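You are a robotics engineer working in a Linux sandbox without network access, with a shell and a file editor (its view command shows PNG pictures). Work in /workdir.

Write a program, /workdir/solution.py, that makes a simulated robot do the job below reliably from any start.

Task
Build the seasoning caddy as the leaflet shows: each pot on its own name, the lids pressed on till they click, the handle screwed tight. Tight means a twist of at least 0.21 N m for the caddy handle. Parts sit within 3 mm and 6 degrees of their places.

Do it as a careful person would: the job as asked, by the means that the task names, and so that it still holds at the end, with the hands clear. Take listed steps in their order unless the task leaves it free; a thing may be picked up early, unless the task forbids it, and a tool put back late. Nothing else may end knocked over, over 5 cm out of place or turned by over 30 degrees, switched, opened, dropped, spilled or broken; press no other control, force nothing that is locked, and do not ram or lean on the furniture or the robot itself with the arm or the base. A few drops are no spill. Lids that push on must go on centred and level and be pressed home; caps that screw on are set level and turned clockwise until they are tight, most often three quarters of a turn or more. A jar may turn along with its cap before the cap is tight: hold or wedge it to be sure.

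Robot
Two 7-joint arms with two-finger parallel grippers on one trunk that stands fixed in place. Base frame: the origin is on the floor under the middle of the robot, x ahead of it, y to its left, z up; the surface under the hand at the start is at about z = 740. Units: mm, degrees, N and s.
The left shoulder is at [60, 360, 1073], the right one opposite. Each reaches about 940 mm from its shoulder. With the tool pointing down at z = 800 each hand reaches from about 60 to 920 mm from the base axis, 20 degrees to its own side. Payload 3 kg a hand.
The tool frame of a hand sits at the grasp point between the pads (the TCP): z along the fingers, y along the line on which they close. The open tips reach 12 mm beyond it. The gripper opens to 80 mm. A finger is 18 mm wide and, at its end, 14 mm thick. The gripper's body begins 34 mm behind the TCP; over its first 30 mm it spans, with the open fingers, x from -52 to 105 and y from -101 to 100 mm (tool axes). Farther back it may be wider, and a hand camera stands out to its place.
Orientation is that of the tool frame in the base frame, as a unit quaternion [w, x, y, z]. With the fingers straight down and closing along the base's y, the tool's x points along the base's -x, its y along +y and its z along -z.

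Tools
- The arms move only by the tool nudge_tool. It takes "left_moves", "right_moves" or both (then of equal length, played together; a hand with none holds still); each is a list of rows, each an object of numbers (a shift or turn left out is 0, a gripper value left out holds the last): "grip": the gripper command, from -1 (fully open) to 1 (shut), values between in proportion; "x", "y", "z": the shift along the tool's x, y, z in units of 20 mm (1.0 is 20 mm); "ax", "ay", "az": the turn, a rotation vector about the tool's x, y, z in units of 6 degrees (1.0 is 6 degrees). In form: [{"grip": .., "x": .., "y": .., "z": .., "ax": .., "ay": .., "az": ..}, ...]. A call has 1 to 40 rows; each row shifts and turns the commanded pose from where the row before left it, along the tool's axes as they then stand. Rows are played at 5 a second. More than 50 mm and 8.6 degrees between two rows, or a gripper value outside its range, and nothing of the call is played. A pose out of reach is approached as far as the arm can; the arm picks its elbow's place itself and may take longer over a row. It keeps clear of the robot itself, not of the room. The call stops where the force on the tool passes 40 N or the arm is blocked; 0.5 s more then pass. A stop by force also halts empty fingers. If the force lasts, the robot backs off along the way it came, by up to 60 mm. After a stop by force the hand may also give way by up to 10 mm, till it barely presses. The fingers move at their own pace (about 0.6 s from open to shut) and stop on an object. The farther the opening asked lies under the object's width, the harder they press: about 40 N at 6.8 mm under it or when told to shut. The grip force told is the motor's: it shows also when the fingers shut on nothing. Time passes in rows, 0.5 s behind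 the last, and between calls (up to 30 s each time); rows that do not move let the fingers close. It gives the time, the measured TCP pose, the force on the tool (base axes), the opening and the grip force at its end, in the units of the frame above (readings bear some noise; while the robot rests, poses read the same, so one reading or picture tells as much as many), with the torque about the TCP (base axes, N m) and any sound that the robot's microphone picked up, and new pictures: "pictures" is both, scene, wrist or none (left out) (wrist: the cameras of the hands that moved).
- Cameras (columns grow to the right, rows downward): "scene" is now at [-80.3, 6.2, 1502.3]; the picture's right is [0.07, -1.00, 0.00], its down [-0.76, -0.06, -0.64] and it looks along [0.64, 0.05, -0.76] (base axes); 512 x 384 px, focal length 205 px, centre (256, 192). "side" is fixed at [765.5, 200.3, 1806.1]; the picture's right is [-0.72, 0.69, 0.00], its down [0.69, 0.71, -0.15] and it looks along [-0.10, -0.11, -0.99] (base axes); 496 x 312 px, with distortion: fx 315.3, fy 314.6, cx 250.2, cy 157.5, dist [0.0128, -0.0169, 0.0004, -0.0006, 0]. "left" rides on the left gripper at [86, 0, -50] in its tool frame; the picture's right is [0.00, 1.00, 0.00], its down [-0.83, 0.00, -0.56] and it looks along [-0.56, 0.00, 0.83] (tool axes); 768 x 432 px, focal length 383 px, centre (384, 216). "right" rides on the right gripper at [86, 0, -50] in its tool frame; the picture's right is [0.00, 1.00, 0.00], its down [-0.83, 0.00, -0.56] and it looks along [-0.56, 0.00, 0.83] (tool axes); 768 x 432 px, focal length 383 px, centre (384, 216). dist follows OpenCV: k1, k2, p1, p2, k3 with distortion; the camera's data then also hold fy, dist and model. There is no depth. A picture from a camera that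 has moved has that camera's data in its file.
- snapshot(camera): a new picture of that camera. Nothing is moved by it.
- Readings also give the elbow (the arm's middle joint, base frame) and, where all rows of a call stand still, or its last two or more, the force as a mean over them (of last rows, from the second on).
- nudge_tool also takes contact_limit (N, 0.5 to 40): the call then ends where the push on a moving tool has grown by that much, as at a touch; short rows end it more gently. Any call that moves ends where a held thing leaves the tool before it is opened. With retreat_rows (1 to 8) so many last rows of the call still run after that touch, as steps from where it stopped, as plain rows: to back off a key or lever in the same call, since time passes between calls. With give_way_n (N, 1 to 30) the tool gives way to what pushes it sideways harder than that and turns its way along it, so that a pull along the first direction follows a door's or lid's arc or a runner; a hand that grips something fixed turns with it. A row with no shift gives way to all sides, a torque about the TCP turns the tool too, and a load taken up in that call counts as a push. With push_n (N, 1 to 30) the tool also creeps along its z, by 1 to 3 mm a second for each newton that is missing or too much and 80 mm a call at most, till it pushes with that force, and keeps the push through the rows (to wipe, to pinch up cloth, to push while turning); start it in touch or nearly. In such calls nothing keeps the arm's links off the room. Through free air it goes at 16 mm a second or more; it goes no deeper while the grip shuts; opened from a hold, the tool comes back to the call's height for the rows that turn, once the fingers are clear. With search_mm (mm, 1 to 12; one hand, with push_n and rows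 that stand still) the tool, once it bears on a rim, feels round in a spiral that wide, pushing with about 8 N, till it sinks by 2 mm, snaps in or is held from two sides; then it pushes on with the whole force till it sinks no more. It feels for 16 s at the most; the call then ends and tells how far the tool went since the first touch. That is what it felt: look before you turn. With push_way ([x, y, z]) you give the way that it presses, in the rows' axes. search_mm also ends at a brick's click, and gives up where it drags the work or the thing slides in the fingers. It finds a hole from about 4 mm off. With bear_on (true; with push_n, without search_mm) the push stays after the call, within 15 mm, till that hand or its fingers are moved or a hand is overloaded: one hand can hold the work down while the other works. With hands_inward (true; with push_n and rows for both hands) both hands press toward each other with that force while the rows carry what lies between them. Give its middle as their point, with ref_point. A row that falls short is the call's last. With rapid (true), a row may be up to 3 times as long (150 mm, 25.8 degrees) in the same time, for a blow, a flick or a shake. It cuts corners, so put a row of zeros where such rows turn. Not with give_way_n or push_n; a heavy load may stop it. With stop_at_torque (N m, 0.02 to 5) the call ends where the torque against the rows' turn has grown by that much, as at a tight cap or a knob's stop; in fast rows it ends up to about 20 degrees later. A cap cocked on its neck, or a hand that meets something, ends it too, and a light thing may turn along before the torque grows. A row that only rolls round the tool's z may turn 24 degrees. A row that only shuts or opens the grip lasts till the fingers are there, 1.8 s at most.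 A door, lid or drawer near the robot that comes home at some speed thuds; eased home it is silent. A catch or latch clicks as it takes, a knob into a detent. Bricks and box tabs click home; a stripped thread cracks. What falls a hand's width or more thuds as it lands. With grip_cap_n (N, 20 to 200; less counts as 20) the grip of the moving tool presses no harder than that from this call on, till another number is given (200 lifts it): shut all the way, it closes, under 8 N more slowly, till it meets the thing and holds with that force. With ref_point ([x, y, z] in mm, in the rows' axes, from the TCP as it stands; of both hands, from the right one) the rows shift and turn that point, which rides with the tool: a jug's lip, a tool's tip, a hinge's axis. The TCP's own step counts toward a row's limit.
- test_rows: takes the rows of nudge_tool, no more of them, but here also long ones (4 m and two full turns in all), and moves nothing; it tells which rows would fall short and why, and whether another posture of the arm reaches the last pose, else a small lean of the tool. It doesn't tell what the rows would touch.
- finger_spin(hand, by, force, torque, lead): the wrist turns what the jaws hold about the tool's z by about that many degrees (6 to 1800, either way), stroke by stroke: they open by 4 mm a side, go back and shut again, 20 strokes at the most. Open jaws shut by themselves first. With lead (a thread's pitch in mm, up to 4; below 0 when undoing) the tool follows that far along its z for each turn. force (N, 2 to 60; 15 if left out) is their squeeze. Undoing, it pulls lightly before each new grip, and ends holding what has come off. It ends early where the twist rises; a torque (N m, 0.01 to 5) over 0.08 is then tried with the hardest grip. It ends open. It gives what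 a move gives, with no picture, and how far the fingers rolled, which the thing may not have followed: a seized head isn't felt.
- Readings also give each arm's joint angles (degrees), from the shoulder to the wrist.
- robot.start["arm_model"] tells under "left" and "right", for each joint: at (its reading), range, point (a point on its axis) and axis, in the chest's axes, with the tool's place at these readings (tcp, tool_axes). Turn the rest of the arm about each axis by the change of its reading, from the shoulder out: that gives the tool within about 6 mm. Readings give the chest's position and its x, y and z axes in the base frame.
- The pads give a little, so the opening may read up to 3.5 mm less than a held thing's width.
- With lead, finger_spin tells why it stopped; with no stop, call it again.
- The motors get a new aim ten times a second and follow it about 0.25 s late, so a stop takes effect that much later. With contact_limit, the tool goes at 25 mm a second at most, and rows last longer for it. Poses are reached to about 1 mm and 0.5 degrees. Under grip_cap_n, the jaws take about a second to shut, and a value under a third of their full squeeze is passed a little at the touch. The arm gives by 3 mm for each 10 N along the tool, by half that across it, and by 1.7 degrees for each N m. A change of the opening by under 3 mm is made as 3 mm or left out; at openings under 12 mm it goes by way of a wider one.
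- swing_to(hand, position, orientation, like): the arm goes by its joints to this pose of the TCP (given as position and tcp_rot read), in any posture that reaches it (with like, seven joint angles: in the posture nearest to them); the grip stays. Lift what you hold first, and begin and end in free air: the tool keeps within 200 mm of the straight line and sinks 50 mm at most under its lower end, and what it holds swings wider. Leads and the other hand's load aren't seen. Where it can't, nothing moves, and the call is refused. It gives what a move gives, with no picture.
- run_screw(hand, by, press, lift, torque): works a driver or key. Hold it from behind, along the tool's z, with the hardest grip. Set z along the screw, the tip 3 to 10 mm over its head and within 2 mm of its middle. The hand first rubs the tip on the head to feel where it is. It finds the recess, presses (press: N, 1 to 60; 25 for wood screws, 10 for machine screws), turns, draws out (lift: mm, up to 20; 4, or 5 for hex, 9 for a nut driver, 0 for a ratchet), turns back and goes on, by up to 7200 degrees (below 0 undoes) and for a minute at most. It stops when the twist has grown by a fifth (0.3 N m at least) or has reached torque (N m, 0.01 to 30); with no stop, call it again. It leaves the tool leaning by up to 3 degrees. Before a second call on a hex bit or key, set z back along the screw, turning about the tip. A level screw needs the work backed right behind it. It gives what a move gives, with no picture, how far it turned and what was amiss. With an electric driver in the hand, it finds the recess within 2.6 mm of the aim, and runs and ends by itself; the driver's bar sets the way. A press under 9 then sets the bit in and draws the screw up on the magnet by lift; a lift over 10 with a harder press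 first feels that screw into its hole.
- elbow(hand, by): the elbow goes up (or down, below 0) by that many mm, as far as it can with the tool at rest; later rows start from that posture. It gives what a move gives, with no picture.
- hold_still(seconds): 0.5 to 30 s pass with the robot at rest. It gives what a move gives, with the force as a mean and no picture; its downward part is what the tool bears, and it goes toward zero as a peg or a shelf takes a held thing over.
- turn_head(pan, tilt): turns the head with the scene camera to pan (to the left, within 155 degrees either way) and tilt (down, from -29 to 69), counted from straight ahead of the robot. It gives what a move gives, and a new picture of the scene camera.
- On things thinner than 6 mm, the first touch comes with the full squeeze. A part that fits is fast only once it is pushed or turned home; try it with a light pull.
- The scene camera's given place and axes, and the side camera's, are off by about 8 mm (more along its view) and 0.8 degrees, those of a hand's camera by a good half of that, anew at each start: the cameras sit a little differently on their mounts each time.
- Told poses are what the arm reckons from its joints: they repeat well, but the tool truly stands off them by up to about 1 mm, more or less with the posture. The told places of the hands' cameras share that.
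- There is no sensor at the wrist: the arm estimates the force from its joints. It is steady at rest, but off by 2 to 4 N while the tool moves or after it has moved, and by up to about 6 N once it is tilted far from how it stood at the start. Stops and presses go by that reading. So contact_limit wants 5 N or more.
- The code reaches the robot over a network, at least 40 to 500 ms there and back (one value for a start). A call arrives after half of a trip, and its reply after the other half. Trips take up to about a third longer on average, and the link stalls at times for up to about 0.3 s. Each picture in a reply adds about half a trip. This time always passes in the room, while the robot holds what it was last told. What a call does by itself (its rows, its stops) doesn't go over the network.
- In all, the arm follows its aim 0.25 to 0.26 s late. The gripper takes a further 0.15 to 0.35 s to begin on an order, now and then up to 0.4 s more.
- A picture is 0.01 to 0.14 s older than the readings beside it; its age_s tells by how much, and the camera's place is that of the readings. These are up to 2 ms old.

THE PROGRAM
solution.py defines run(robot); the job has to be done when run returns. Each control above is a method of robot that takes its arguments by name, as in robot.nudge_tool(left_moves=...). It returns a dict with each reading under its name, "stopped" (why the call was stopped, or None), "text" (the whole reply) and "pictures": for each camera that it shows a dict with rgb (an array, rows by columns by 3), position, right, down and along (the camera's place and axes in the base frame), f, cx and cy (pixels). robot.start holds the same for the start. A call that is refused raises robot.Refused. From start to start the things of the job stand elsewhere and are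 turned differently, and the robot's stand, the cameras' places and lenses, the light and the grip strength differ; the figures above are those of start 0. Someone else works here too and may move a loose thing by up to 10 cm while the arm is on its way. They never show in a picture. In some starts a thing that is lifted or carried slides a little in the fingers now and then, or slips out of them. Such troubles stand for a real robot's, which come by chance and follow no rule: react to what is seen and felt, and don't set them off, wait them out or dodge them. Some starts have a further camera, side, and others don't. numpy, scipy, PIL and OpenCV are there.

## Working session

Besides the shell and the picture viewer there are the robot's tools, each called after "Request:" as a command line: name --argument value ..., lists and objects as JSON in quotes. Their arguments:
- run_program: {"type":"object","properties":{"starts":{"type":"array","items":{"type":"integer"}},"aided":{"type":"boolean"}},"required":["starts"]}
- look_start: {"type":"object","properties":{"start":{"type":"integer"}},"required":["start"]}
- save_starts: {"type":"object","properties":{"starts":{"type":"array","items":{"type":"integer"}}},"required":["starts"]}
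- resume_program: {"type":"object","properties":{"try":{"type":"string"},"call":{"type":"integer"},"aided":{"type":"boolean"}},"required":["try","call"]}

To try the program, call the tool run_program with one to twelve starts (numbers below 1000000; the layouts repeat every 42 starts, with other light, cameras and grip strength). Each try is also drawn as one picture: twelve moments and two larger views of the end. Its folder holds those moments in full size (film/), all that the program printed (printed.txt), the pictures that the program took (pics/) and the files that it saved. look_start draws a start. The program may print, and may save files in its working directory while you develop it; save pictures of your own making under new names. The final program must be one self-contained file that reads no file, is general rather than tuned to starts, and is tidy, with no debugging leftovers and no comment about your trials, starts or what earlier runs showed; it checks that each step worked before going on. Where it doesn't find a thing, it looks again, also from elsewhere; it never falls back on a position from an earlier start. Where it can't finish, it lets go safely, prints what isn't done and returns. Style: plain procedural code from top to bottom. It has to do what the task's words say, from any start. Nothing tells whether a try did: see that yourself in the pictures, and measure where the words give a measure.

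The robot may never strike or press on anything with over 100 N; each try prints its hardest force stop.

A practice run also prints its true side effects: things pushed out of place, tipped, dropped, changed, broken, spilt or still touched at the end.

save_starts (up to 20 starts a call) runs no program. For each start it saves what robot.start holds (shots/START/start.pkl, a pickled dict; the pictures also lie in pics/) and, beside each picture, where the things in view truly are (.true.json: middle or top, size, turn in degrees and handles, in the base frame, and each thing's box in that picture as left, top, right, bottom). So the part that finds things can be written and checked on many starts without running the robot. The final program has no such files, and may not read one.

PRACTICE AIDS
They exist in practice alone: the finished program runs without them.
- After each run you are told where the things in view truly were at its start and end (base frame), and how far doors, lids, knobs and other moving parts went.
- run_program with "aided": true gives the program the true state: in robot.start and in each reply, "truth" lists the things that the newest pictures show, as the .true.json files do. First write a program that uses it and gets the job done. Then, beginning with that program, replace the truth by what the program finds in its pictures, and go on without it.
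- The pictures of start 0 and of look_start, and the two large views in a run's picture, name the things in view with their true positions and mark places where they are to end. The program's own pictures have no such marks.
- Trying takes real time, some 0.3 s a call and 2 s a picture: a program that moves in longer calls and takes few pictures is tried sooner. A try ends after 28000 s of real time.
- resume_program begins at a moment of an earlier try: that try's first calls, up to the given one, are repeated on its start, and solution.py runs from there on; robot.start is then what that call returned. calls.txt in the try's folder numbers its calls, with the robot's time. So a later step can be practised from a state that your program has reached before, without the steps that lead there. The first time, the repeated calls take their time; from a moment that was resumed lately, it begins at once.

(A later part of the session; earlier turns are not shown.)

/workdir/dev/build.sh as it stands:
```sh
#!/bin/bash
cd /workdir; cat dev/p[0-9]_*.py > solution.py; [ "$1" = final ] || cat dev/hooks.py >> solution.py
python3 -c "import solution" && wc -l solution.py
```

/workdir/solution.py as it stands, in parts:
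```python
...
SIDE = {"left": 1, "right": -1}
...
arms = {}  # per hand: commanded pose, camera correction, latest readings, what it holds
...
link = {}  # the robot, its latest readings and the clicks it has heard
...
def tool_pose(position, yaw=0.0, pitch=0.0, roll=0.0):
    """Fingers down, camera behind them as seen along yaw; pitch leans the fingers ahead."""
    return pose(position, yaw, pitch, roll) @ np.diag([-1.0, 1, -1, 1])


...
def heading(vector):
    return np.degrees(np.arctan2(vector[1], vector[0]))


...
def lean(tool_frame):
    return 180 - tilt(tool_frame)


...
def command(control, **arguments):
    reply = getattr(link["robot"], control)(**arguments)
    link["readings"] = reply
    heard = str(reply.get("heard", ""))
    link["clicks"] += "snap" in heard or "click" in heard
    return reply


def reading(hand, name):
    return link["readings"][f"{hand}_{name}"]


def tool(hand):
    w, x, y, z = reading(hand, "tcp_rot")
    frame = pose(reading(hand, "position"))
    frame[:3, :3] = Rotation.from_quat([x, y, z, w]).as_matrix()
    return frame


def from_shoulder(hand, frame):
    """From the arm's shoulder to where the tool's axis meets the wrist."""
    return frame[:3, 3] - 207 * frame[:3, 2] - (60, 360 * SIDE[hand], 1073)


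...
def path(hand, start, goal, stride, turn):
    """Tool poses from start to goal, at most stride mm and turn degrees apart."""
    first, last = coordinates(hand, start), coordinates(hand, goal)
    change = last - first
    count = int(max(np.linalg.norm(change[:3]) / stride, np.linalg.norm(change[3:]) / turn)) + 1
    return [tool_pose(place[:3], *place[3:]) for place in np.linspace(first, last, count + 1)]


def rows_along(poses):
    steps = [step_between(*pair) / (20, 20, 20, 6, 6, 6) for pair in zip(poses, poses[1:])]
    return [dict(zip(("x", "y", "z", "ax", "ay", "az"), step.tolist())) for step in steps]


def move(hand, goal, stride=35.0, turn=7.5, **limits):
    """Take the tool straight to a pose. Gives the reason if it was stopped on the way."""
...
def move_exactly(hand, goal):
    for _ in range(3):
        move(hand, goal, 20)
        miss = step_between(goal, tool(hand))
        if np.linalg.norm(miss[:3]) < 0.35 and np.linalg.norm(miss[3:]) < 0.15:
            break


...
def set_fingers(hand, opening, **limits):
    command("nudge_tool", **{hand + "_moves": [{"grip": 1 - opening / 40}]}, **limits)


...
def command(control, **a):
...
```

```bash
cd /workdir; cat dev/x3.py | head -50; awk '/screw_tight left|screw_tight right/{f=1} f' runs/028_start9/trace.txt | cut -c1-150 | head -40; tail -5 runs/028_start0/calls.txt; grep -n "^ *8[2-4][0-9]\.\| 8[2-4][0-9]\.[0-9]* s" runs/028_start0/calls.txt | head -20; head -3 runs/028_start0/calls.txt
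```

```text
def _run(robot):
    link.update(robot=robot, readings=robot.start, clicks=0)
    for hand in SIDE: arms[hand] = {"aim": tool(hand), "correction": np.eye(4), "held": None, "parked": False}
    hand = min(SIDE, key=lambda h: tool(h)[2, 3]); knob = tool(hand)[:3, 3].copy(); ahead = heading(from_shoulder(hand, tool(hand)))
    def state():
        r = robot.snapshot(camera=hand); t = [t for t in r['truth'] if 'handle' in t['name']][0]
        return t['centre'][2], t['yaw']
    M = lambda: reading(hand, 'moment')[2]
    def probe(squeeze):
        set_fingers(hand, 44); arms[hand]['aim'] = tool(hand); knob[2] = 881
        move(hand, tool_pose(knob, ahead + 25), turn=8.4); move_exactly(hand, tool_pose(knob, ahead + 25))
        if squeeze: set_fingers(hand, 0, grip_cap_n=squeeze)
        m = []; lag = []
        for k in range(14):
            a = arms[hand]['aim']; g = a @ small_step(np.array([0, 0, 0, 0, 0, 3.0]))
            command('nudge_tool', **{hand + '_moves': rows_along([a, g])}); arms[hand]['aim'] = g
            m.append(M()); lag.append(-step_between(g, tool(hand))[5])
        print(squeeze, reading(hand, 'finger_force'), 'M %.2f sd %.2f' % (np.mean(m[3:]), np.std(m[3:])), 'lag %.2f sd %.2f' % (np.mean(lag[3:]), np.std(lag[3:])), np.round(lag, 2).tolist(), state())
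    probe(0)
    for k in range(3):
        r = robot.finger_spin(hand=hand, by=1800, force=15, torque=0.21, lead=1); link['readings'] = r
        print(r['time_s'], [l for l in r['text'].split('\n') if not l.startswith(('left_', 'right_', 'chest', 'head'))], state())
        if state()[0] < 837.5: break
    for sq in (0, 20, 25, 0, 31, 200, 0): probe(sq)
    set_fingers(hand, 44)
  1011   > screw_tight right
  1012      . r 1 -0.10000000000000009  [792.9 -72.9 884.3] F [0.7, -0.7, -1.6] M 0.05 gap 44.3 0.0  
  1020      . r 1 1.0 {'grip_cap_n': 24} [792.1 -71.8 884.5] F [0.8, 2.9, -0.8] M -0.05 gap 31.3 22.6  
  1026      . r 1 -0.10000000000000009  [792.3 -72.3 884.2] F [1.8, 1.4, -1.1] M -0.02 gap 44.3 0.1  
  1035      . r 1 1.0 {'grip_cap_n': 24} [791.6 -72.3 884.4] F [-1.0, -0.4, -3.3] M -0.05 gap 31.3 22.9  
  1040      . r 1 -0.10000000000000009  [791.7 -72.3 884.3] F [0.9, -0.3, -3.7] M 0.01 gap 44.3 0.1  
  1049      . r 1 1.0 {'grip_cap_n': 24} [791.8 -72.5 884.4] F [-2.9, -2.3, -2.1] M -0.09 gap 31.3 22.7  
  1054      . r 1 -0.10000000000000009  [792.8 -72.7 884.1] F [-1.0, 0.3, -0.7] M -0.01 gap 44.3 0.1  
  1063      . r 1 1.0 {'grip_cap_n': 24} [792.1 -72.  884.4] F [-0.7, 3.7, -1.7] M -0.09 gap 31.1 22.7  
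  1068      . r 1 -0.10000000000000009  [791.9 -72.8 884. ] F [0.0, 0.9, -1.2] M -0.08 gap 44.0 0.0  
  1075      . r 1 1.0 {'grip_cap_n': 24} [792.  -72.3 883.9] F [1.1, 3.4, -1.9] M -0.01 gap 31.1 22.5  
  1080      . r 1 -0.10000000000000009  [792.8 -73.1 883.9] F [1.1, -0.6, -0.6] M -0.09 gap 44.0 0.0  
  1089      . r 1 1.0 {'grip_cap_n': 24} [791.7 -72.4 883.5] F [-1.0, 0.7, -2.0] M 0.01 gap 31.1 22.8  
  1094      . r 1 -0.10000000000000009  [791.8 -72.2 883.8] F [0.5, -0.3, -1.9] M -0.05 gap 44.0 0.1  
  1103      . r 1 1.0 {'grip_cap_n': 24} [791.4 -72.6 883.8] F [-0.7, 0.2, -0.3] M -0.06 gap 31.3 22.7  
  1108      . r 1 -0.10000000000000009  [791.2 -71.5 883.7] F [0.2, -2.6, -1.3] M 0.02 gap 44.3 0.0  
  1117      . r 1 1.0 {'grip_cap_n': 24} [792.  -72.1 883.8] F [0.5, -1.1, -1.0] M 0.05 gap 31.3 22.8  
  1123      . r 1 -0.10000000000000009  [792.1 -72.3 883.9] F [1.7, 0.7, 1.2] M -0.01 gap 44.3 0.1  
  1132      . r 1 1.0 {'grip_cap_n': 24} [791.7 -72.2 884.3] F [1.0, 0.1, -0.6] M -0.11 gap 31.3 22.3  
  1137      . r 1 -0.10000000000000009  [791.8 -72.5 884.2] F [1.7, 1.0, -0.8] M -0.07 gap 44.3 0.1  
  1146      . r 1 1.0 {'grip_cap_n': 24} [791.6 -72.6 884.1] F [-4.2, -1.1, -1.1] M -0.06 gap 31.3 22.3  
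  1150      . r 1 -0.10000000000000009  [792.5 -72.5 883.8] F [0.1, 0.6, -0.9] M -0.02 gap 44.3 0.1  
  1159      . r 1 1.0 {'grip_cap_n': 24} [792.  -72.1 883.6] F [0.9, 1.8, -2.0] M -0.13 gap 31.3 23.1  
  1164      . r 1 -0.10000000000000009  [792.1 -73.1 884. ] F [1.1, 1.9, -1.8] M -0.03 gap 44.3 0.1  
  1173      . r 1 1.0 {'grip_cap_n': 24} [791.5 -72.5 883.9] F [-3.8, -0.8, -2.2] M -0.1 gap 31.3 22.3  
  1178      . r 1 -0.10000000000000009  [791.1 -71.3 883.5] F [-0.1, -0.2, -1.3] M -0.04 gap 44.3 0.1  
  1187      . r 1 1.0 {'grip_cap_n': 24} [791.5 -72.4 884.1] F [0.6, -0.4, -1.9] M -0.05 gap 31.1 22.0  
  1192      . r 1 -0.10000000000000009  [792.5 -72.5 883.8] F [0.3, -0.4, -1.8] M -0.01 gap 44.0 0.0  
  1201      . r 1 1.0 {'grip_cap_n': 24} [791.9 -72.  883.5] F [1.1, 0.7, -2.1] M -0.07 gap 31.1 22.5  
  1206      . r 1 -0.10000000000000009  [791.9 -72.7 883.7] F [-0.5, 0.5, -2.2] M 0.07 gap 44.0 0.0  
  1215      . r 1 1.0 {'grip_cap_n': 24} [792.  -72.1 884.2] F [0.3, 2.5, -1.5] M -0.12 gap 31.1 22.6  
  1220      . r 1 -0.10000000000000009  [792.1 -72.6 884.2] F [1.2, 0.0, -0.6] M -0.08 gap 44.0 0.0  
  1229      . r 1 1.0 {'grip_cap_n': 24} [792.  -72.2 884.4] F [1.3, 2.7, -1.8] M -0.07 gap 31.1 22.9  
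  1234      . r 1 -0.10000000000000009  [792.2 -72.7 884.5] F [0.6, 1.0, -0.5] M -0.03 gap 44.0 0.1  
  1243      . r 1 1.0 {'grip_cap_n': 24} [791.7 -72.3 883.9] F [-3.6, -1.8, -0.2] M -0.05 gap 31.1 21.8  
  1248      . r 1 -0.10000000000000009  [792.5 -73.  884.1] F [1.6, -1.6, -1.7] M -0.07 gap 44.0 0.0  
  1257      . r 1 1.0 {'grip_cap_n': 24} [791.4 -72.8 884. ] F [0.2, 0.3, -0.6] M -0.08 gap 31.3 22.9  
  1262      . r 1 -0.10000000000000009  [792.3 -72.3 883.6] F [0.5, 0.5, 0.0] M -0.08 gap 44.3 0.0  
  1270      . r 1 1.0 {'grip_cap_n': 24} [791.8 -72.6 884.4] F [-3.4, -0.5, -1.7] M -0.22 gap 31.3 22.5  
  1276      . r 1 -0.10000000000000009  [791.5 -71.4 884.3] F [0.7, -0.3, -1.3] M -0.03 gap 44.3 0.2  
592 1055.8 s nudge_tool
593 1057.2 s nudge_tool
594 1057.5 s snapshot
595 1059.2 s nudge_tool
596 1062.8 s nudge_tool
470:470 820.2 s nudge_tool
471:471 821.2 s nudge_tool
472:472 824.1 s nudge_tool
473:473 825.3 s nudge_tool
474:474 828.4 s nudge_tool
475:475 829.4 s nudge_tool
476:476 830.5 s nudge_tool
477:477 831.5 s nudge_tool
478:478 833.3 s nudge_tool
479:479 839.9 s nudge_tool
480:480 841.8 s nudge_tool
481:481 846.8 s nudge_tool
482:482 847.9 s nudge_tool
483:483 848.9 s nudge_tool
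484:484 849.9 s nudge_tool
1 0.9 s nudge_tool
2 2.4 s nudge_tool
3 5.2 s nudge_tool
```

```bash
cd /workdir; cat > dev/x5.py <<'EOF'

def _run(robot):
    link.update(robot=robot, readings=robot.start, clicks=0)
    for hand in SIDE: arms[hand] = {"aim": tool(hand), "correction": np.eye(4), "held": None, "parked": False}
    hand = min(SIDE, key=lambda h: tool(h)[2, 3]); knob = np.array([724.5, 203.7, 884]); ahead = heading(from_shoulder(hand, tool(hand)))
    def show(t): print(t, np.array(reading(hand, 'position')), 'tilt', round(lean(tool(hand)), 2), 'F', reading(hand, 'contact_force'), reading(hand, 'joint angles'))
    def rel(y0, y1, turn):
        command('nudge_tool', **{hand + '_moves': rows_along(path(hand, tool_pose(knob, ahead + y0), tool_pose(knob, ahead + y1), 30, turn))})
    move(hand, tool_pose(knob, ahead + 85), turn=8.4); show('a'); move_exactly(hand, tool_pose(knob, ahead + 85)); show('exact')
    rel(85, -85, 6); show('free one go'); command('hold_still', seconds=2); show('still')
    rel(-85, 85, 8.4); show('back'); command('hold_still', seconds=2); show('still')
    for y in range(85, -85, -34): rel(y, y - 34, 6); show('free %d' % (y - 34))
    rel(-85, 85, 8.4); show('back')
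    set_fingers(hand, 0, grip_cap_n=24); show('shut')
    for y in range(85, -85, -34): rel(y, y - 34, 6); show('grip %d' % (y - 34))
    set_fingers(hand, 44); show('open')
    r = command('elbow', hand=hand, by=100); show('elbow'); print(r['text'][:300], r['time_s'])
EOF
dev/build.sh; cat dev/x5.py >> solution.py
```

```text
1438 solution.py
```

Request:
resume_program --try "028_start0" --call 473 --aided true

```text
start 0: the program ran to its end; ended at 879 s after 22 calls; force stops 0; side effects: none; picture: runs/029_start0/film.png
truly, at the start (base frame, mm): caddy base middle [723.0, 199.0, 766.0], turned 13.0 degrees; caddy well plate middle [530.0, -132.0, 755.0], turned -103.0 degrees; chilli seasoning pot middle [541.0, 440.0, 775.0], turned -150.0 degrees; sugar seasoning pot middle [791.0, 414.0, 775.0], turned 5.0 degrees; peanut seasoning pot middle [513.0, 175.0, 775.0], turned -124.0 degrees; herb seasoning pot middle [694.0, 454.0, 775.0], turned 140.0 degrees; seasoning pot lid middle [517.0, 303.0, 754.0], turned 15.0 degrees; seasoning pot lid middle [487.0, 38.0, 754.0], turned 6.0 degrees; seasoning pot lid middle [703.0, -332.0, 754.0], turned 89.0 degrees; seasoning pot lid middle [713.0, -170.0, 754.0], turned 39.0 degrees; caddy handle middle [387.0, -83.0, 754.0], turned 106.0 degrees; wooden plate rest middle [538.0, -164.0, 747.0], turned -89.0 degrees; wooden peg stand middle [620.0, -305.0, 751.0], turned -90.0 degrees; caddy leaflet middle [947.0, 98.0, 873.0], turned -89.0 degrees
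truly, at the end (base frame, mm): caddy base middle [724.0, 202.0, 766.0], turned 13.0 degrees; caddy well plate middle [724.0, 202.0, 777.0], turned -77.0 degrees; chilli seasoning pot middle [694.0, 152.0, 782.0], turned -167.0 degrees; sugar seasoning pot middle [775.0, 172.0, 782.0], turned -9.0 degrees; peanut seasoning pot middle [673.0, 235.0, 782.0], turned -140.0 degrees; herb seasoning pot middle [756.0, 254.0, 782.0], turned 64.0 degrees; seasoning pot lid middle [756.0, 254.0, 824.0], turned 3.0 degrees; seasoning pot lid middle [775.0, 172.0, 824.0], turned 20.0 degrees; seasoning pot lid middle [673.0, 235.0, 824.0], turned -47.0 degrees; seasoning pot lid middle [694.0, 152.0, 824.0], turned -22.0 degrees; caddy handle middle [724.0, 202.0, 841.0], turned -119.0 degrees; caddy leaflet middle [947.0, 98.0, 873.0], turned -89.0 degrees; wooden peg stand middle [620.0, -305.0, 751.0], turned -90.0 degrees; wooden plate rest middle [539.0, -163.0, 747.0], turned -89.0 degrees
a [725.1 204.1 883.5] tilt 0.41 F [1.4, 0.5, -0.6] [31.3, 37.9, -21.1, 95.0, 16.2, 50.2, 75.1]
exact [724.5 203.2 884. ] tilt 0.11 F [1.4, -0.4, -0.6] [31.1, 37.7, -20.9, 95.2, 16.6, 50.1, 74.7]
free one go [724.4 203.3 884.3] tilt 0.26 F [0.9, 1.2, -1.3] [5.8, 36.1, 8.8, 95.3, -7.2, 49.3, -81.1]
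still [724.5 203.4 884.4] tilt 0.26 F [1.0, 1.3, -1.3] [5.8, 36.0, 8.7, 95.3, -7.1, 49.3, -80.9]
back [724.4 203.4 884. ] tilt 0.11 F [1.3, -0.3, -0.6] [30.5, 37.6, -20.2, 95.1, 15.9, 50.2, 75.6]
still [724.5 204.1 884. ] tilt 0.11 F [1.0, -0.6, -0.7] [30.5, 37.6, -20.2, 95.1, 15.9, 50.2, 75.4]
free 51 [724.5 203.7 884.3] tilt 0.11 F [0.3, 0.4, -1.0] [26.5, 36.8, -15.4, 95.2, 11.9, 49.7, 43.9]
free 17 [724.4 203.5 884.1] tilt 0.23 F [1.9, 0.5, 1.3] [20.8, 36.0, -8.8, 95.5, 7.1, 49.1, 12.4]
free -17 [724.6 204.  884. ] tilt 0.26 F [0.0, 0.4, 0.4] [15.5, 35.7, -2.6, 95.4, 1.7, 49.0, -18.3]
free -51 [724.6 203.7 884.1] tilt 0.11 F [1.3, -1.3, -0.3] [9.8, 35.7, 3.9, 95.6, -3.0, 48.7, -49.8]
free -85 [724.3 203.4 883.9] tilt 0.11 F [0.4, -0.2, -0.5] [4.5, 36.1, 10.2, 95.5, -8.1, 49.0, -80.6]
back [724.6 203.8 884.1] tilt 0.11 F [1.3, 0.2, -0.3] [30.7, 37.6, -20.4, 95.2, 16.2, 50.1, 75.3]
shut [724.7 203.6 883.9] tilt 0.11 F [1.5, 0.1, -0.2] [30.6, 37.6, -20.4, 95.1, 16.2, 50.1, 75.2]
grip 51 [725.5 203.  883.9] tilt 0.16 F [5.4, -2.0, -1.4] [25.2, 36.7, -13.9, 95.1, 11.1, 49.5, 44.0]
grip 17 [725.7 201.9 883.9] tilt 0.16 F [6.8, -3.8, -0.4] [21.4, 36.3, -9.4, 95.0, 7.5, 49.3, 12.2]
grip -17 [725.5 201.  883.8] tilt 0.11 F [5.5, -6.2, -0.7] [16.0, 36.0, -3.0, 95.1, 2.5, 49.1, -18.7]
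grip -51 [724.7 200.2 883.6] tilt 0.11 F [2.9, -4.7, 0.5] [10.5, 35.9, 3.4, 95.2, -2.5, 49.1, -49.9]
grip -85 [723.4 200.1 883.6] tilt 0.11 F [1.8, -6.9, -1.1] [5.1, 36.2, 9.8, 95.3, -7.5, 49.3, -80.8]
open [723.4 200.  883.5] tilt 0.16 F [1.7, 0.5, -1.2] [5.1, 36.2, 9.8, 95.3, -7.5, 49.3, -80.8]
elbow [723.4 199.9 883.6] tilt 0.16 F [1.7, 0.5, -1.2] [5.2, 36.2, 9.8, 95.3, -7.5, 49.3, -80.8]
time_s: 878.8
left_position: [723.4, 199.9, 883.6]
left_tcp_rot: [-0.001, 0.759, 0.651, -0.001]
left_contact_force: [1.7, 0.5, -1.2]
left_moment: [-0.1, 0.18, 0.18]
left_finger_gap: 44.4
left_finger_force: 0.1
left_joint angles: [5.2, 36.2, 9.8, 95.3, -7.5, 49.3, -80.8]
left_elbow: [309.9, 323.0, 12 878.8
cpu 0 views 0 time 878.8 done 0 elbow 0 surveys None
```

```bash
cd /workdir; grep -n "fit_part\|> pick" runs/028_start15/trace.txt | cut -c1-170 | head -60; awk '/fit_part lid/{n++} n>=4' runs/028_start15/trace.txt | cut -c1-230 | sed -n 1,70p
```

```text
38:    70  > fit_part plate
40:    70   > pick plate (22.60 right (3 64.50 80) 0 315 <[784.5 -77.8 776. ] y74.8 t0.0> 315)
64:   129  < fit_part = True
65:   129  > fit_part sugar pot
67:   129   > pick sugar pot (46.58 right (58 54 78) 20 120 <[835.7 -49.  747. ] y74.5 t0.0> 300)
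83:   158  < fit_part = False
110:   182  > fit_part sugar pot
112:   182   > pick sugar pot (46.14 right (58 54 78) 20 90 <[836.9 -50.2 747. ] y74.6 t0.0> 300)
133:   228  < fit_part = True
134:   228  > fit_part chilli pot
137:   228    > pick chilli pot (18.95 left (58 54 78) 10 0 <[540. -40. 740.] y0.0 t0.0> 210)
153:   275  < fit_part = True
154:   275  > fit_part chilli pot
156:   275   > pick chilli pot (20.12 right (58 54 78) 10 165 <[ 813.7 -130.9  747. ] y74.9 t0.0> 300)
181:   326  < fit_part = True
182:   326  > fit_part herb pot
184:   326   > pick herb pot (7.06 right (58 54 78) 0 45 <[754.4 -28.3 747. ] y74.6 t0.0> 285)
200:   352  < fit_part = False
221:   374  > fit_part herb pot
223:   374   > pick herb pot (6.06 right (58 54 78) 0 60 <[755.3 -27.8 747. ] y74.5 t0.0> 285)
244:   419  < fit_part = True
245:   419  > fit_part peanut pot
247:   419   > pick peanut pot (0.45 right (58 54 78) 0 45 <[ 732.6 -108.5  747. ] y74.5 t0.0> 315)
268:   453  < fit_part = True
269:   453  > fit_part lid 4
271:   453   > pick lid 4 (62.73 right (25 15 38) 20 60 <[835.6 -50.1 810. ] y74.6 t0.0> 300)
340:   558  < fit_part = False
357:   583  > fit_part lid 4
359:   583   > pick lid 4 (63.15 right (25 15 38) 20 60 <[837.  -50.1 810. ] y74.4 t0.0> 300)
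393:   640  < fit_part = True
394:   640  > fit_part lid 3
396:   640   > pick lid 3 (53.79 right (25 15 38) 10 45 <[ 814.8 -130.4  810. ] y74.6 t0.0> 300)
428:   688  < fit_part = True
429:   688  > fit_part lid 1
431:   688   > pick lid 1 (33.55 left (25 15 38) -10 0 <[755.7 -27.7 810. ] y74.7 t0.0> 90)
464:   744  < fit_part = True
465:   744  > fit_part lid 2
467:   744   > pick lid 2 (139.68 right (25 15 38) -30 180 <[ 734.9 -109.2  810. ] y75.0 t0.0> 225)
491:   796  < fit_part = False
506:   830  > fit_part lid 2
508:   830   > pick lid 2 (141.81 right (25 15 38) -30 180 <[ 734.  -108.1  810. ] y74.6 t0.0> 225)
530:   880  < fit_part = False
541:   912  > fit_part lid 2
543:   912   > pick lid 2 (141.55 right (25 15 38) -30 180 <[ 734.  -108.2  810. ] y74.6 t0.0> 225)
567:   962  < fit_part = False
578:   993  > fit_part lid 2
580:   993   > pick lid 2 (144.18 right (25 15 38) -30 180 <[ 734.1 -108.2  810. ] y74.6 t0.0> 225)
602:  1043  < fit_part = False
613:  1074  > fit_part lid 2
615:  1074   > pick lid 2 (142.42 right (25 15 38) -30 180 <[ 734.2 -108.1  810. ] y74.5 t0.0> 225)
639:  1125  < fit_part = False
650:  1156  > fit_part lid 2
652:  1156   > pick lid 2 (143.12 right (25 15 38) -30 180 <[ 733.9 -108.1  810. ] y74.6 t0.0> 225)
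676:  1208  < fit_part = False
687:  1234  > fit_part lid 2
689:  1234   > pick lid 2 (145.23 right (25 15 38) -30 180 <[ 734.1 -108.2  810. ] y74.6 t0.0> 225)
713:  1285  < fit_part = False
724:  1311  > fit_part lid 2
726:  1311   > pick lid 2 (144.85 right (25 15 38) -30 180 <[ 734.1 -108.3  810. ] y74.6 t0.0> 225)
748:  1359  < fit_part = False
   688  > fit_part lid 1
   688   < tick_off lid 1 = False
   688   > pick lid 1 (33.55 left (25 15 38) -10 0 <[755.7 -27.7 810. ] y74.7 t0.0> 90)
   691      . l 1 0.050000000000000044 {'grip_cap_n': 200} [ 399.8  399.5 1075. ] F [-1.1, 0.3, -1.0] M -0.05 gap 37.8 0.0  
   699     measure  lid 1 #82 q1.00 step [ 0.8 -0.2 -0.6 -0.   0.  -0. ] at [610.  356.6 753.1] tilt 0.0 truth-est [-1.   0.4  0.9] tilt 0
   699    < locate left = True
   705      . l 14  {'contact_limit': 7} [610.3 356.6 774.2] F [-1.1, 0.0, -0.9] M 0.33 gap 37.8 0.0  
   708      . l 9  {'contact_limit': 5} [610.8 356.4 764.4] F [-1.5, 0.1, -0.5] M 0.16 gap 37.8 0.1 touch 
   710      . l 1 1.0  [609.5 356.4 765.9] F [-1.9, -0.2, 0.0] M 0.19 gap 14.6 30.9  
   711    inhand truth-model (tool axes) [ 0.7  0.4 -0.2] tilt 0
   711    measure HELD lid 1 #83 q0.88 step [-0.6  0.1  0.4 -0.  -0.   0. ] at [609.  356.7 778.1] tilt 0.1 truth-est [-0.   0.3 -0.1] tilt 0
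   711   < pick = True
   711   > insert left lid 1 90
   719    inhand truth-model (tool axes) [-0.7 -0.3  8.1] tilt 0
   719    measure HELD lid 1 #84 q0.88 step [-1.7  0.5 -7.7  0.  -0.2 -0. ] at [755.8 -29.1 876.4] tilt 0.2 truth-est [-0.8  1.1 -0.4] tilt 0
   719    measure  plate #84 q0.94 step [-0.3 -1.4 -0.   0.  -0.  -0. ] at [786.5 -79.9 777.5] tilt 0.0 truth-est [-1.5  0.9 -0.5] tilt 0
   719    measure  herb pot #84 q0.79 step [-0.5  1.2  0.2 -0.  -0.  -0. ] at [755.8 -28.5 782.2] tilt 0.0 truth-est [-0.8  0.5 -0.2] tilt 0
   726       . l 9  {'contact_limit': 6} [754.  -27.3 844.9] F [1.0, 1.0, 1.0] M -0.03 gap 14.2 31.1 touch 
   726    < lower left = 1.28
   726   < insert = True
   726   > press_home left 2
   729      . l 3   [754.  -27.5 844.7] F [0.2, 0.5, 6.6] M -0.05 gap 14.2 31.0  
   730      . l 3   [754.  -27.7 844.6] F [0.8, 1.6, 9.6] M -0.07 gap 14.2 30.5  
   731      . l 3   [754.  -27.6 844.6] F [0.8, 0.6, 10.9] M -0.06 gap 14.2 31.3  
   732      . l 3   [754.1 -27.5 844.5] F [-0.5, 1.3, 14.0] M -0.07 gap 14.2 30.5  
   734      . l 3   [754.2 -27.5 844.5] F [-0.7, 1.3, 15.3] M -0.05 gap 14.2 30.8  
   735      . l 3   [754.5 -27.6 844.4] F [-1.7, 1.7, 18.3] M -0.07 gap 14.2 30.8  
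   736      . l 3   [754.7 -27.7 843.4] F [-3.7, 2.0, 20.8] M 0.0 gap 14.2 31.6  {'heard': 'snap'}
   737      . l 3   [754.4 -27.5 843.3] F [-0.1, 0.3, 11.3] M -0.02 gap 14.2 31.2  
   738      . l 3   [754.2 -27.5 843.4] F [1.8, -0.9, 6.8] M -0.07 gap 14.2 31.0  
   740   < press_home = True
   741     . l 1 0.35  [753.6 -27.2 841.4] F [1.0, 0.5, 0.7] M -0.16 gap 26.2 0.0  
   744   measure  plate #85 q0.99 step [ 0.3  0.3 -0.1 -0.  -0.   0.4] at [786.3 -79.5 777.4] tilt 0.0 truth-est [-1.3  0.5 -0.4] tilt 0
   744   measure  lid 1 #85 q0.92 step [-0.   2.7 -3.7  0.4  0.1  0. ] at [754.1 -27.4 820.3] tilt 0.4 truth-est [0.9 0.4 3.7] tilt 0
   744   < tick_off lid 1 = True
   744  < fit_part = True
   744  > fit_part lid 2
   744   < tick_off lid 2 = False
   744   > pick lid 2 (139.68 right (25 15 38) -30 180 <[ 734.9 -109.2  810. ] y75.0 t0.0> 225)
   745      . r 1 0.050000000000000044 {'grip_cap_n': 200} [ 401.3 -401.2 1076. ] F [-0.6, 0.6, -0.6] M 0.09 gap 38.6 0.0  
   748        . l 1  {'hand': 'left'} [753.8 -27.5 990.8] F [1.0, 0.2, 0.5] M -0.03 gap 26.2 0.1  
   748     < swing left = None
   764     measure  lid 2 #86 q1.00 step [ 0.5  0.2 -0.6 -0.   0.  -0. ] at [ 928.5 -375.7  753.4] tilt 0.0 truth-est [ 0.5 -0.3  0.6] tilt 0
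   764    < locate right = True
   770      . r 14  {'contact_limit': 7} [ 928.3 -376.1  774.2] F [-0.7, -2.0, -0.8] M 0.28 gap 38.6 0.0  
   772      . r 9  {'contact_limit': 5} [ 928.5 -376.2  766.2] F [-0.7, -2.0, 2.1] M 0.22 gap 38.4 0.1  
   773      . r 1 1.0  [ 929.4 -376.4  767.6] F [-2.5, -2.2, 3.4] M 0.12 gap 14.6 31.1  
   775    inhand truth-model (tool axes) [ 0.7 -0.2 -0. ] tilt 0
   775    measure HELD lid 2 #87 q1.00 step [ 0.1 -0.2 -0.6 -0.   0.   0. ] at [ 928.3 -376.   775. ] tilt 0.2 truth-est [0.7 0.  1. ] tilt 0
   775   < pick = True
   775   > insert right lid 2 225
   780      . r 32   [ 859.9 -284.7  897. ] F [-0.8, -1.4, -1.6] M 0.27 gap 14.2 30.8  {'right hand out of reach, approached as far as the arm can': 'row 12 (row 12: the arm is stretched; short by 9.0 mm and 8.0 degrees)'}
   781      . r 22   [ 858.1 -284.5  896.5] F [-0.3, -0.8, -2.1] M 0.24 gap 14.2 30.8  {'right hand out of reach, approached as far as the arm can': 'row 1 (row 1: the arm is stretched; short by 8.0 mm and 6.0 degrees)'}
   781    inhand truth-model (tool axes) [-3.2  0.2  5.2] tilt 1
   781    measure HELD lid 2 #88 q1.00 step [ 0.6  0.2 -6.9 -0.   0.   0. ] at [ 857.9 -283.6  876.3] tilt 0.5 truth-est [ 0.1 -0.4  0.7] tilt 1
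   781    measure  plate #88 q0.00 step [ 0. -0.  0.  0.  0. -0.] at [786.3 -79.5 777.5] tilt 0.0 truth-est [-1.3  0.5 -0.5] tilt 0
   781   < insert = False
   781   > set_down right ((<[ 928.5 -375.7  739.4] y-180.0 t0.0> 0))
   791      . r 11  {'contact_limit': 6} [ 929.5 -376.1  773.7] F [-0.1, 0.0, -1.4] M 0.18 gap 14.2 30.6 touch 
   793      . r 1 0.525  [ 928.6 -375.7  774.6] F [-0.8, -0.1, -2.1] M 0.18 gap 19.4 0.1  
   794      . r 1 0.22499999999999998  [ 928.6 -375.8  774.6] F [-0.7, 0.0, -2.0] M 0.19 gap 31.4 0.0  
   796   < set_down = True
   796  < fit_part = False
   796  > survey
   797     . r 1 -1.0  [ 929.5 -375.6  819.9] F [-0.5, -1.1, -3.1] M 0.08 gap 79.6 0.1  
   813     . l 1 -1.0  [ 400.7  400.5 1075.2] F [-0.5, 0.0, 0.8] M 0.2 gap 80.0 0.0  
   815      . r 1  {'hand': 'right'} [ 365.3 -335.  1075.9] F [-0.5, -1.5, -0.7] M 0.0 gap 79.6 0.0  
   815   < swing right = None
   819      . l 1  {'hand': 'left'} [ 399.7  399.9 1075.1] F [-0.1, 0.5, 0.3] M 0.25 gap 80.0 0.1  
   819   < swing left = None
```

```bash
cd /workdir; for r in runs/*/; do [ -f $r/printed.txt ] && { s=$(grep -h "^cpu" $r/printed.txt | cut -c1-220); [ -n "$s" ] && echo "$(basename $r): $s"; }; done | tail -40; cat dev/x2.py | head -40
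```

```text
015_start7: cpu 24 views 39 time 514.3 done 4
017_start2: cpu 78 views 151 time 1027.8 done 8
017_start23: cpu 77 views 77 time 474.4 done 0
017_start36: cpu 57 views 86 time 805.1 done 9
017_start7: cpu 110 views 117 time 899.3 done 9
021_start2: cpu 63 views 106 time 619.6 done 4 elbow 174 surveys 10 211 3 (left hand): the held thing left the tool; the commanded pose is now the 
021_start23: cpu 89 views 134 time 904.3 done 9 elbow 147 surveys 10
021_start36: cpu 65 views 114 time 661.7 done 4 elbow 187 surveys 10 289 12 (left hand): the held thing left the tool; the commanded pose is now the
021_start7: cpu 51 views 68 time 1004.5 done 10 elbow 172 surveys 2
022_start13: cpu 19 views 42 time 309.4 done 0 elbow 176 surveys 3
022_start5: cpu 19 views 43 time 380.1 done 0 elbow 74 surveys 3
023_start0: cpu 59 views 85 time 837.6 done 10 elbow 44 surveys 4 254 1 (left hand): the held thing left the tool; the commanded pose is now the 
023_start15: cpu 98 views 88 time 398.9 done 0 elbow 284 surveys 10
023_start20: cpu 93 views 116 time 651.5 done 4 elbow 132 surveys 11 114 10 (right hand): the held thing left the tool; the commanded pose is now th 303 1 (left hand): the held thing left the tool; the commanded pose is now the 
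023_start23: cpu 119 views 140 time 1160.2 done 9 elbow 147 surveys 10
023_start29: cpu 106 views 130 time 1318.7 done 10 elbow 288 surveys 8
023_start9: cpu 99 views 88 time 522.4 done 0 elbow 262 surveys 10
024_start0: cpu 1 views 0 time 1318.7 done 0 elbow 0 surveys None
025_start0: cpu 1 views 0 time 1221.6 done 0 elbow 0 surveys None
026_start0: cpu 1 views 0 time 1078.9 done 0 elbow 0 surveys None
027_start15: cpu 0 views 0 time 123.9 done 0 elbow 0 surveys None
028_start0: cpu 64 views 86 time 1062.8 done 10 elbow 42 surveys 4 166 slip sugar pot [783. 297. 891.] 166 thud 455 slip lid 1 [517. 304. 881.] twist 0.35 top 895.90
028_start15: cpu 133 views 185 time 1477.3 done 8 elbow 262 surveys 13 155 slip sugar pot [704.  55. 889.] 155 thud 348 slip herb pot [471.  95. 892.]
028_start20: cpu 146 views 107 time 635.6 done 4 elbow 129 surveys 10 270 slip sugar pot [653. 265. 891.]
028_start9: cpu 76 views 86 time 1392.8 done 10 elbow 233 surveys 4 twist 0.35 top 896.11
029_start0: cpu 0 views 0 time 878.8 done 0 elbow 0 surveys None

def _run(robot):
    link.update(robot=robot, readings=robot.start, clicks=0)
    for hand in SIDE: arms[hand] = {"aim": tool(hand), "correction": np.eye(4), "held": None, "parked": False}
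    get_bearings()
    for name, tip, h in (("chilli pot", 38, 60), ("herb pot", 38, 60), ("peanut pot", 0, 90), ("lid 1", 0, 85), ("lid 2", 25, 85), ("lid 3", 38, 85), ("lid 4", 12, 120)):
        ways = carries(name, [things[name]], (0,))
        if not ways or not take_hold(name, ways[0]): continue
        hand = ways[0].hand; rise(hand, h)
        move(hand, arms[hand]["aim"] @ small_step(np.array([0, 0, 0, tip * 0.5, tip, 0])))
        let_go(hand, 80); rise(hand, 60); _p0(name, [(t['centre'], t['tilt']) for t in (look(hand), _T['now'])[1] if name.split()[0] in t['name']])
        things.pop(name)
    photograph_table(0); photograph_table(1)
```

```bash
cd /workdir; cat runs/022_start13/printed.txt runs/022_start5/printed.txt | cut -c1-400; grep -n -A22 "slip\|left the tool" runs/028_start0/trace.txt | cut -c1-200 | sed -n 1,70p
```

```text
   129  herb pot [([692.0, 303.0, 767.0], 90)]
   163  peanut pot [([517.0, 220.0, 775.0], 0)]
   190  lid 1 [([481.0, 115.0, 754.0], 0), ([637.0, 352.0, 754.0], 0), ([931.0, -324.0, 754.0], 0), ([770.0, -342.0, 754.0], 0)]
   219  lid 2 [([481.0, 115.0, 754.0], 0), ([598.0, 321.0, 754.0], 0), ([931.0, -324.0, 754.0], 0), ([770.0, -342.0, 754.0], 0)]
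cpu 19 views 42 time 309.4 done 0 elbow 176 surveys 3
   129  chilli pot [([613.0, 486.0, 767.0], 90)]
   160  herb pot [([722.0, 489.0, 767.0], 90)]
   205  lid 1 [([497.0, 227.0, 754.0], 0), ([475.0, 140.0, 754.0], 0), ([748.0, -348.0, 754.0], 0), ([753.0, -236.0, 754.0], 0)]
   230  lid 2 [([496.0, 190.0, 754.0], 0), ([474.0, 137.0, 754.0], 0), ([748.0, -348.0, 754.0], 0), ([753.0, -236.0, 754.0], 0)]
   258  lid 3 [([496.0, 190.0, 754.0], 0), ([474.0, 137.0, 754.0], 0), ([748.0, -348.0, 754.0], 0), ([704.0, -277.0, 754.0], 0)]
cpu 19 views 43 time 380.1 done 0 elbow 74 surveys 3
77:   166      . l 10   [782.6 296.7 891.2] F [1.6, 1.4, -0.9] M 0.07 gap 0.0 2.1 stopped in row 5 (left hand): the held thing left the tool; the commanded pose is now the measured one {'heard': 'thud
78-   166   < insert = False
79-   167     . l 1 -0.95  [782.2 296.5 891.5] F [1.8, 1.0, -0.6] M 0.06 gap 78.0 0.1  
80-   170  < fit_part = False
81-   170  > survey
82-   170     . l 1 -1.0  [781.9 296.5 935.9] F [1.5, 0.7, -1.4] M 0.17 gap 78.0 0.1  
83-   188   ELBOW 44 nudge_tool [-28.2, -511.0, 1348.8] [398.4, -399.3, 1076.0] [41.6, -42.2, -41.1, 145.4, -24.8, 80.6, 17.7]
84-   188     . r 1 -1.0  [ 398.4 -399.3 1076. ] F [0.3, 1.1, -1.6] M 0.11 gap 80.0 0.1  
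85-   190   ELBOW 44 nudge_tool [-28.2, -511.0, 1348.8] [398.5, -399.4, 1076.0] [41.6, -42.2, -41.1, 145.4, -24.8, 80.6, 17.7]
86-   192      . r 1  {'hand': 'right'} [ 399.8 -400.1 1075.5] F [1.3, -0.1, -0.4] M 0.04 gap 80.0 0.0  
87-   192   < swing right = None
88-   205   measure  plate #22 q0.90 step [ 0.8  1.8 -0.   0.   0.   0.1] at [723.7 203.1 777.5] tilt 0.0 truth-est [ 0.3 -1.1 -0.5] tilt 0
89-   205   < find_standing_pot herb pot = (0.92 <[695.  457.5 740. ] y0.0 t0.0>)
90-   205   measure  herb pot #22 q1.00 step [-1.  -2.1 -0.4 -0.  -0.  -0. ] at [694.  455.4 774.6] tilt 0.0 truth-est [ 0.  -1.4  0.4] tilt 0
91-   205   < find_standing_pot peanut pot = (1.03 <[512.5 177.5 740. ] y0.0 t0.0>)
92-   205   measure  peanut pot #22 q1.00 step [ 0.2 -1.5 -0.1  0.  -0.  -0. ] at [512.7 176.  774.9] tilt 0.0 truth-est [ 0.3 -1.   0.1] tilt 0
93-   205   < find_standing_pot chilli pot = (0.90 <[542.5 442.5 740. ] y0.0 t0.0>)
94-   205   measure  chilli pot #22 q1.00 step [-1.4 -1.8 -0.1  0.  -0.   0. ] at [541.1 440.7 774.9] tilt 0.0 truth-est [-0.1 -0.7  0.1] tilt 0
95-   205   < find_standing_pot sugar pot = (0.83 <[842.5 340.  740. ] y0.0 t0.0>)
96-   205   measure  sugar pot #22 q0.93 step [-1.8 -0.9  0.1 -0.   0.  -0. ] at [840.7 339.1 775.1] tilt 0.0 truth-est [ 0.3 -1.1 -0.1] tilt 0
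97-   205   < find_lid {} = (1.00 <[515.  302.5 740. ] y0.0 t0.0>)
98-   205   measure  lid 1 #22 q1.00 step [ 1.2  1.2 -0.2  0.  -0.   0. ] at [516.2 303.7 753.8] tilt 0.0 truth-est [ 0.8 -0.7  0.2] tilt 0
99-   205   < find_lid {} = (0.99 <[485.  40. 740.] y0.0 t0.0>)
--
254:   455      . l 5   [516.6 304.5 880.7] F [1.5, -0.1, -2.2] M 0.19 gap 0.0 30.9 stopped in row 5 (left hand): the held thing left the tool; the commanded pose is now the measured one 
255-   455   < insert = False
256-   457     . l 1 0.050000000000000044  [516.7 304.5 880.6] F [1.6, -0.1, -2.1] M 0.21 gap 38.0 0.1  
257-   459  < fit_part = False
258-   459  > survey
259-   461     . l 1 -1.0  [516.2 304.5 925.8] F [0.2, 1.4, -1.6] M 0.21 gap 80.0 0.0  
260-   476     . r 1 -1.0  [ 399.7 -400.1 1075.8] F [0.8, 0.7, -0.3] M 0.01 gap 80.0 0.0  
261-   491   measure  plate #52 q0.87 step [-0.6 -0.4 -0.   0.  -0.  -0.1] at [724.  203.1 777.5] tilt 0.0 truth-est [-0.  -1.1 -0.5] tilt 0
262-   491   < find_lid {} = (1.00 <[515.  302.5 740. ] y0.0 t0.0>)
263-   491   measure  lid 1 #52 q0.97 step [ 0.2  0.3 -0.2 -0.  -0.   0. ] at [515.2 302.8 753.8] tilt 0.0 truth-est [-0.2 -0.8  0.2] tilt 0
264-   491   < find_lid {} = (0.99 <[ 702.5 -330.   740. ] y0.0 t0.0>)
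265-   491   measure  lid 2 #52 q0.98 step [ 0.6 -0.8 -0.6 -0.  -0.  -0. ] at [ 703.1 -330.8  753.4] tilt 0.0 truth-est [-0.1 -1.2  0.6] tilt 0
266-   491   < find_lid {} = (0.99 <[ 712.5 -167.5  740. ] y0.0 t0.0>)
267-   491   measure  lid 3 #52 q0.96 step [ 0.1 -1.3 -0.6 -0.  -0.  -0. ] at [ 712.6 -168.8  753.4] tilt 0.0 truth-est [ 0.4 -1.2  0.6] tilt 0
268-   491   < find_lying_handle {} = (0.95 <[438.3 -54.  752. ] y-150.0 t87.7>)
269-   491   < find_standing_handle {} = (0.48 <[1037.5  372.5  740. ] y0.0 t0.0>)
270-   491   measure  handle #52 q0.53 step [-2.9 -0.9  0.9 -0.8  2.1 -0. ] at [386.9 -83.5 755.1] tilt 89.8 truth-est [ 0.1  0.5 -1.1] tilt 88
271-   491  < survey = None
272-   491  > fit_part lid 1
273-   491   < tick_off lid 1 = False
274-   491   > pick lid 1 (20.72 left (25 15 38) 0 0 <[755.2 253.6 810. ] y13.3 t0.0> 345)
275-   501      . l 1 0.050000000000000044 {'grip_cap_n': 200} [ 400.2  400.5 1075.2] F [2.3, 0.6, -0.6] M 0.23 gap 37.7 0.0  
276-   504        . r 1  {'hand': 'right'} [ 399.6 -299.6 1075.5] F [0.3, 1.4, -0.8] M -0.13 gap 80.0 0.0  
```

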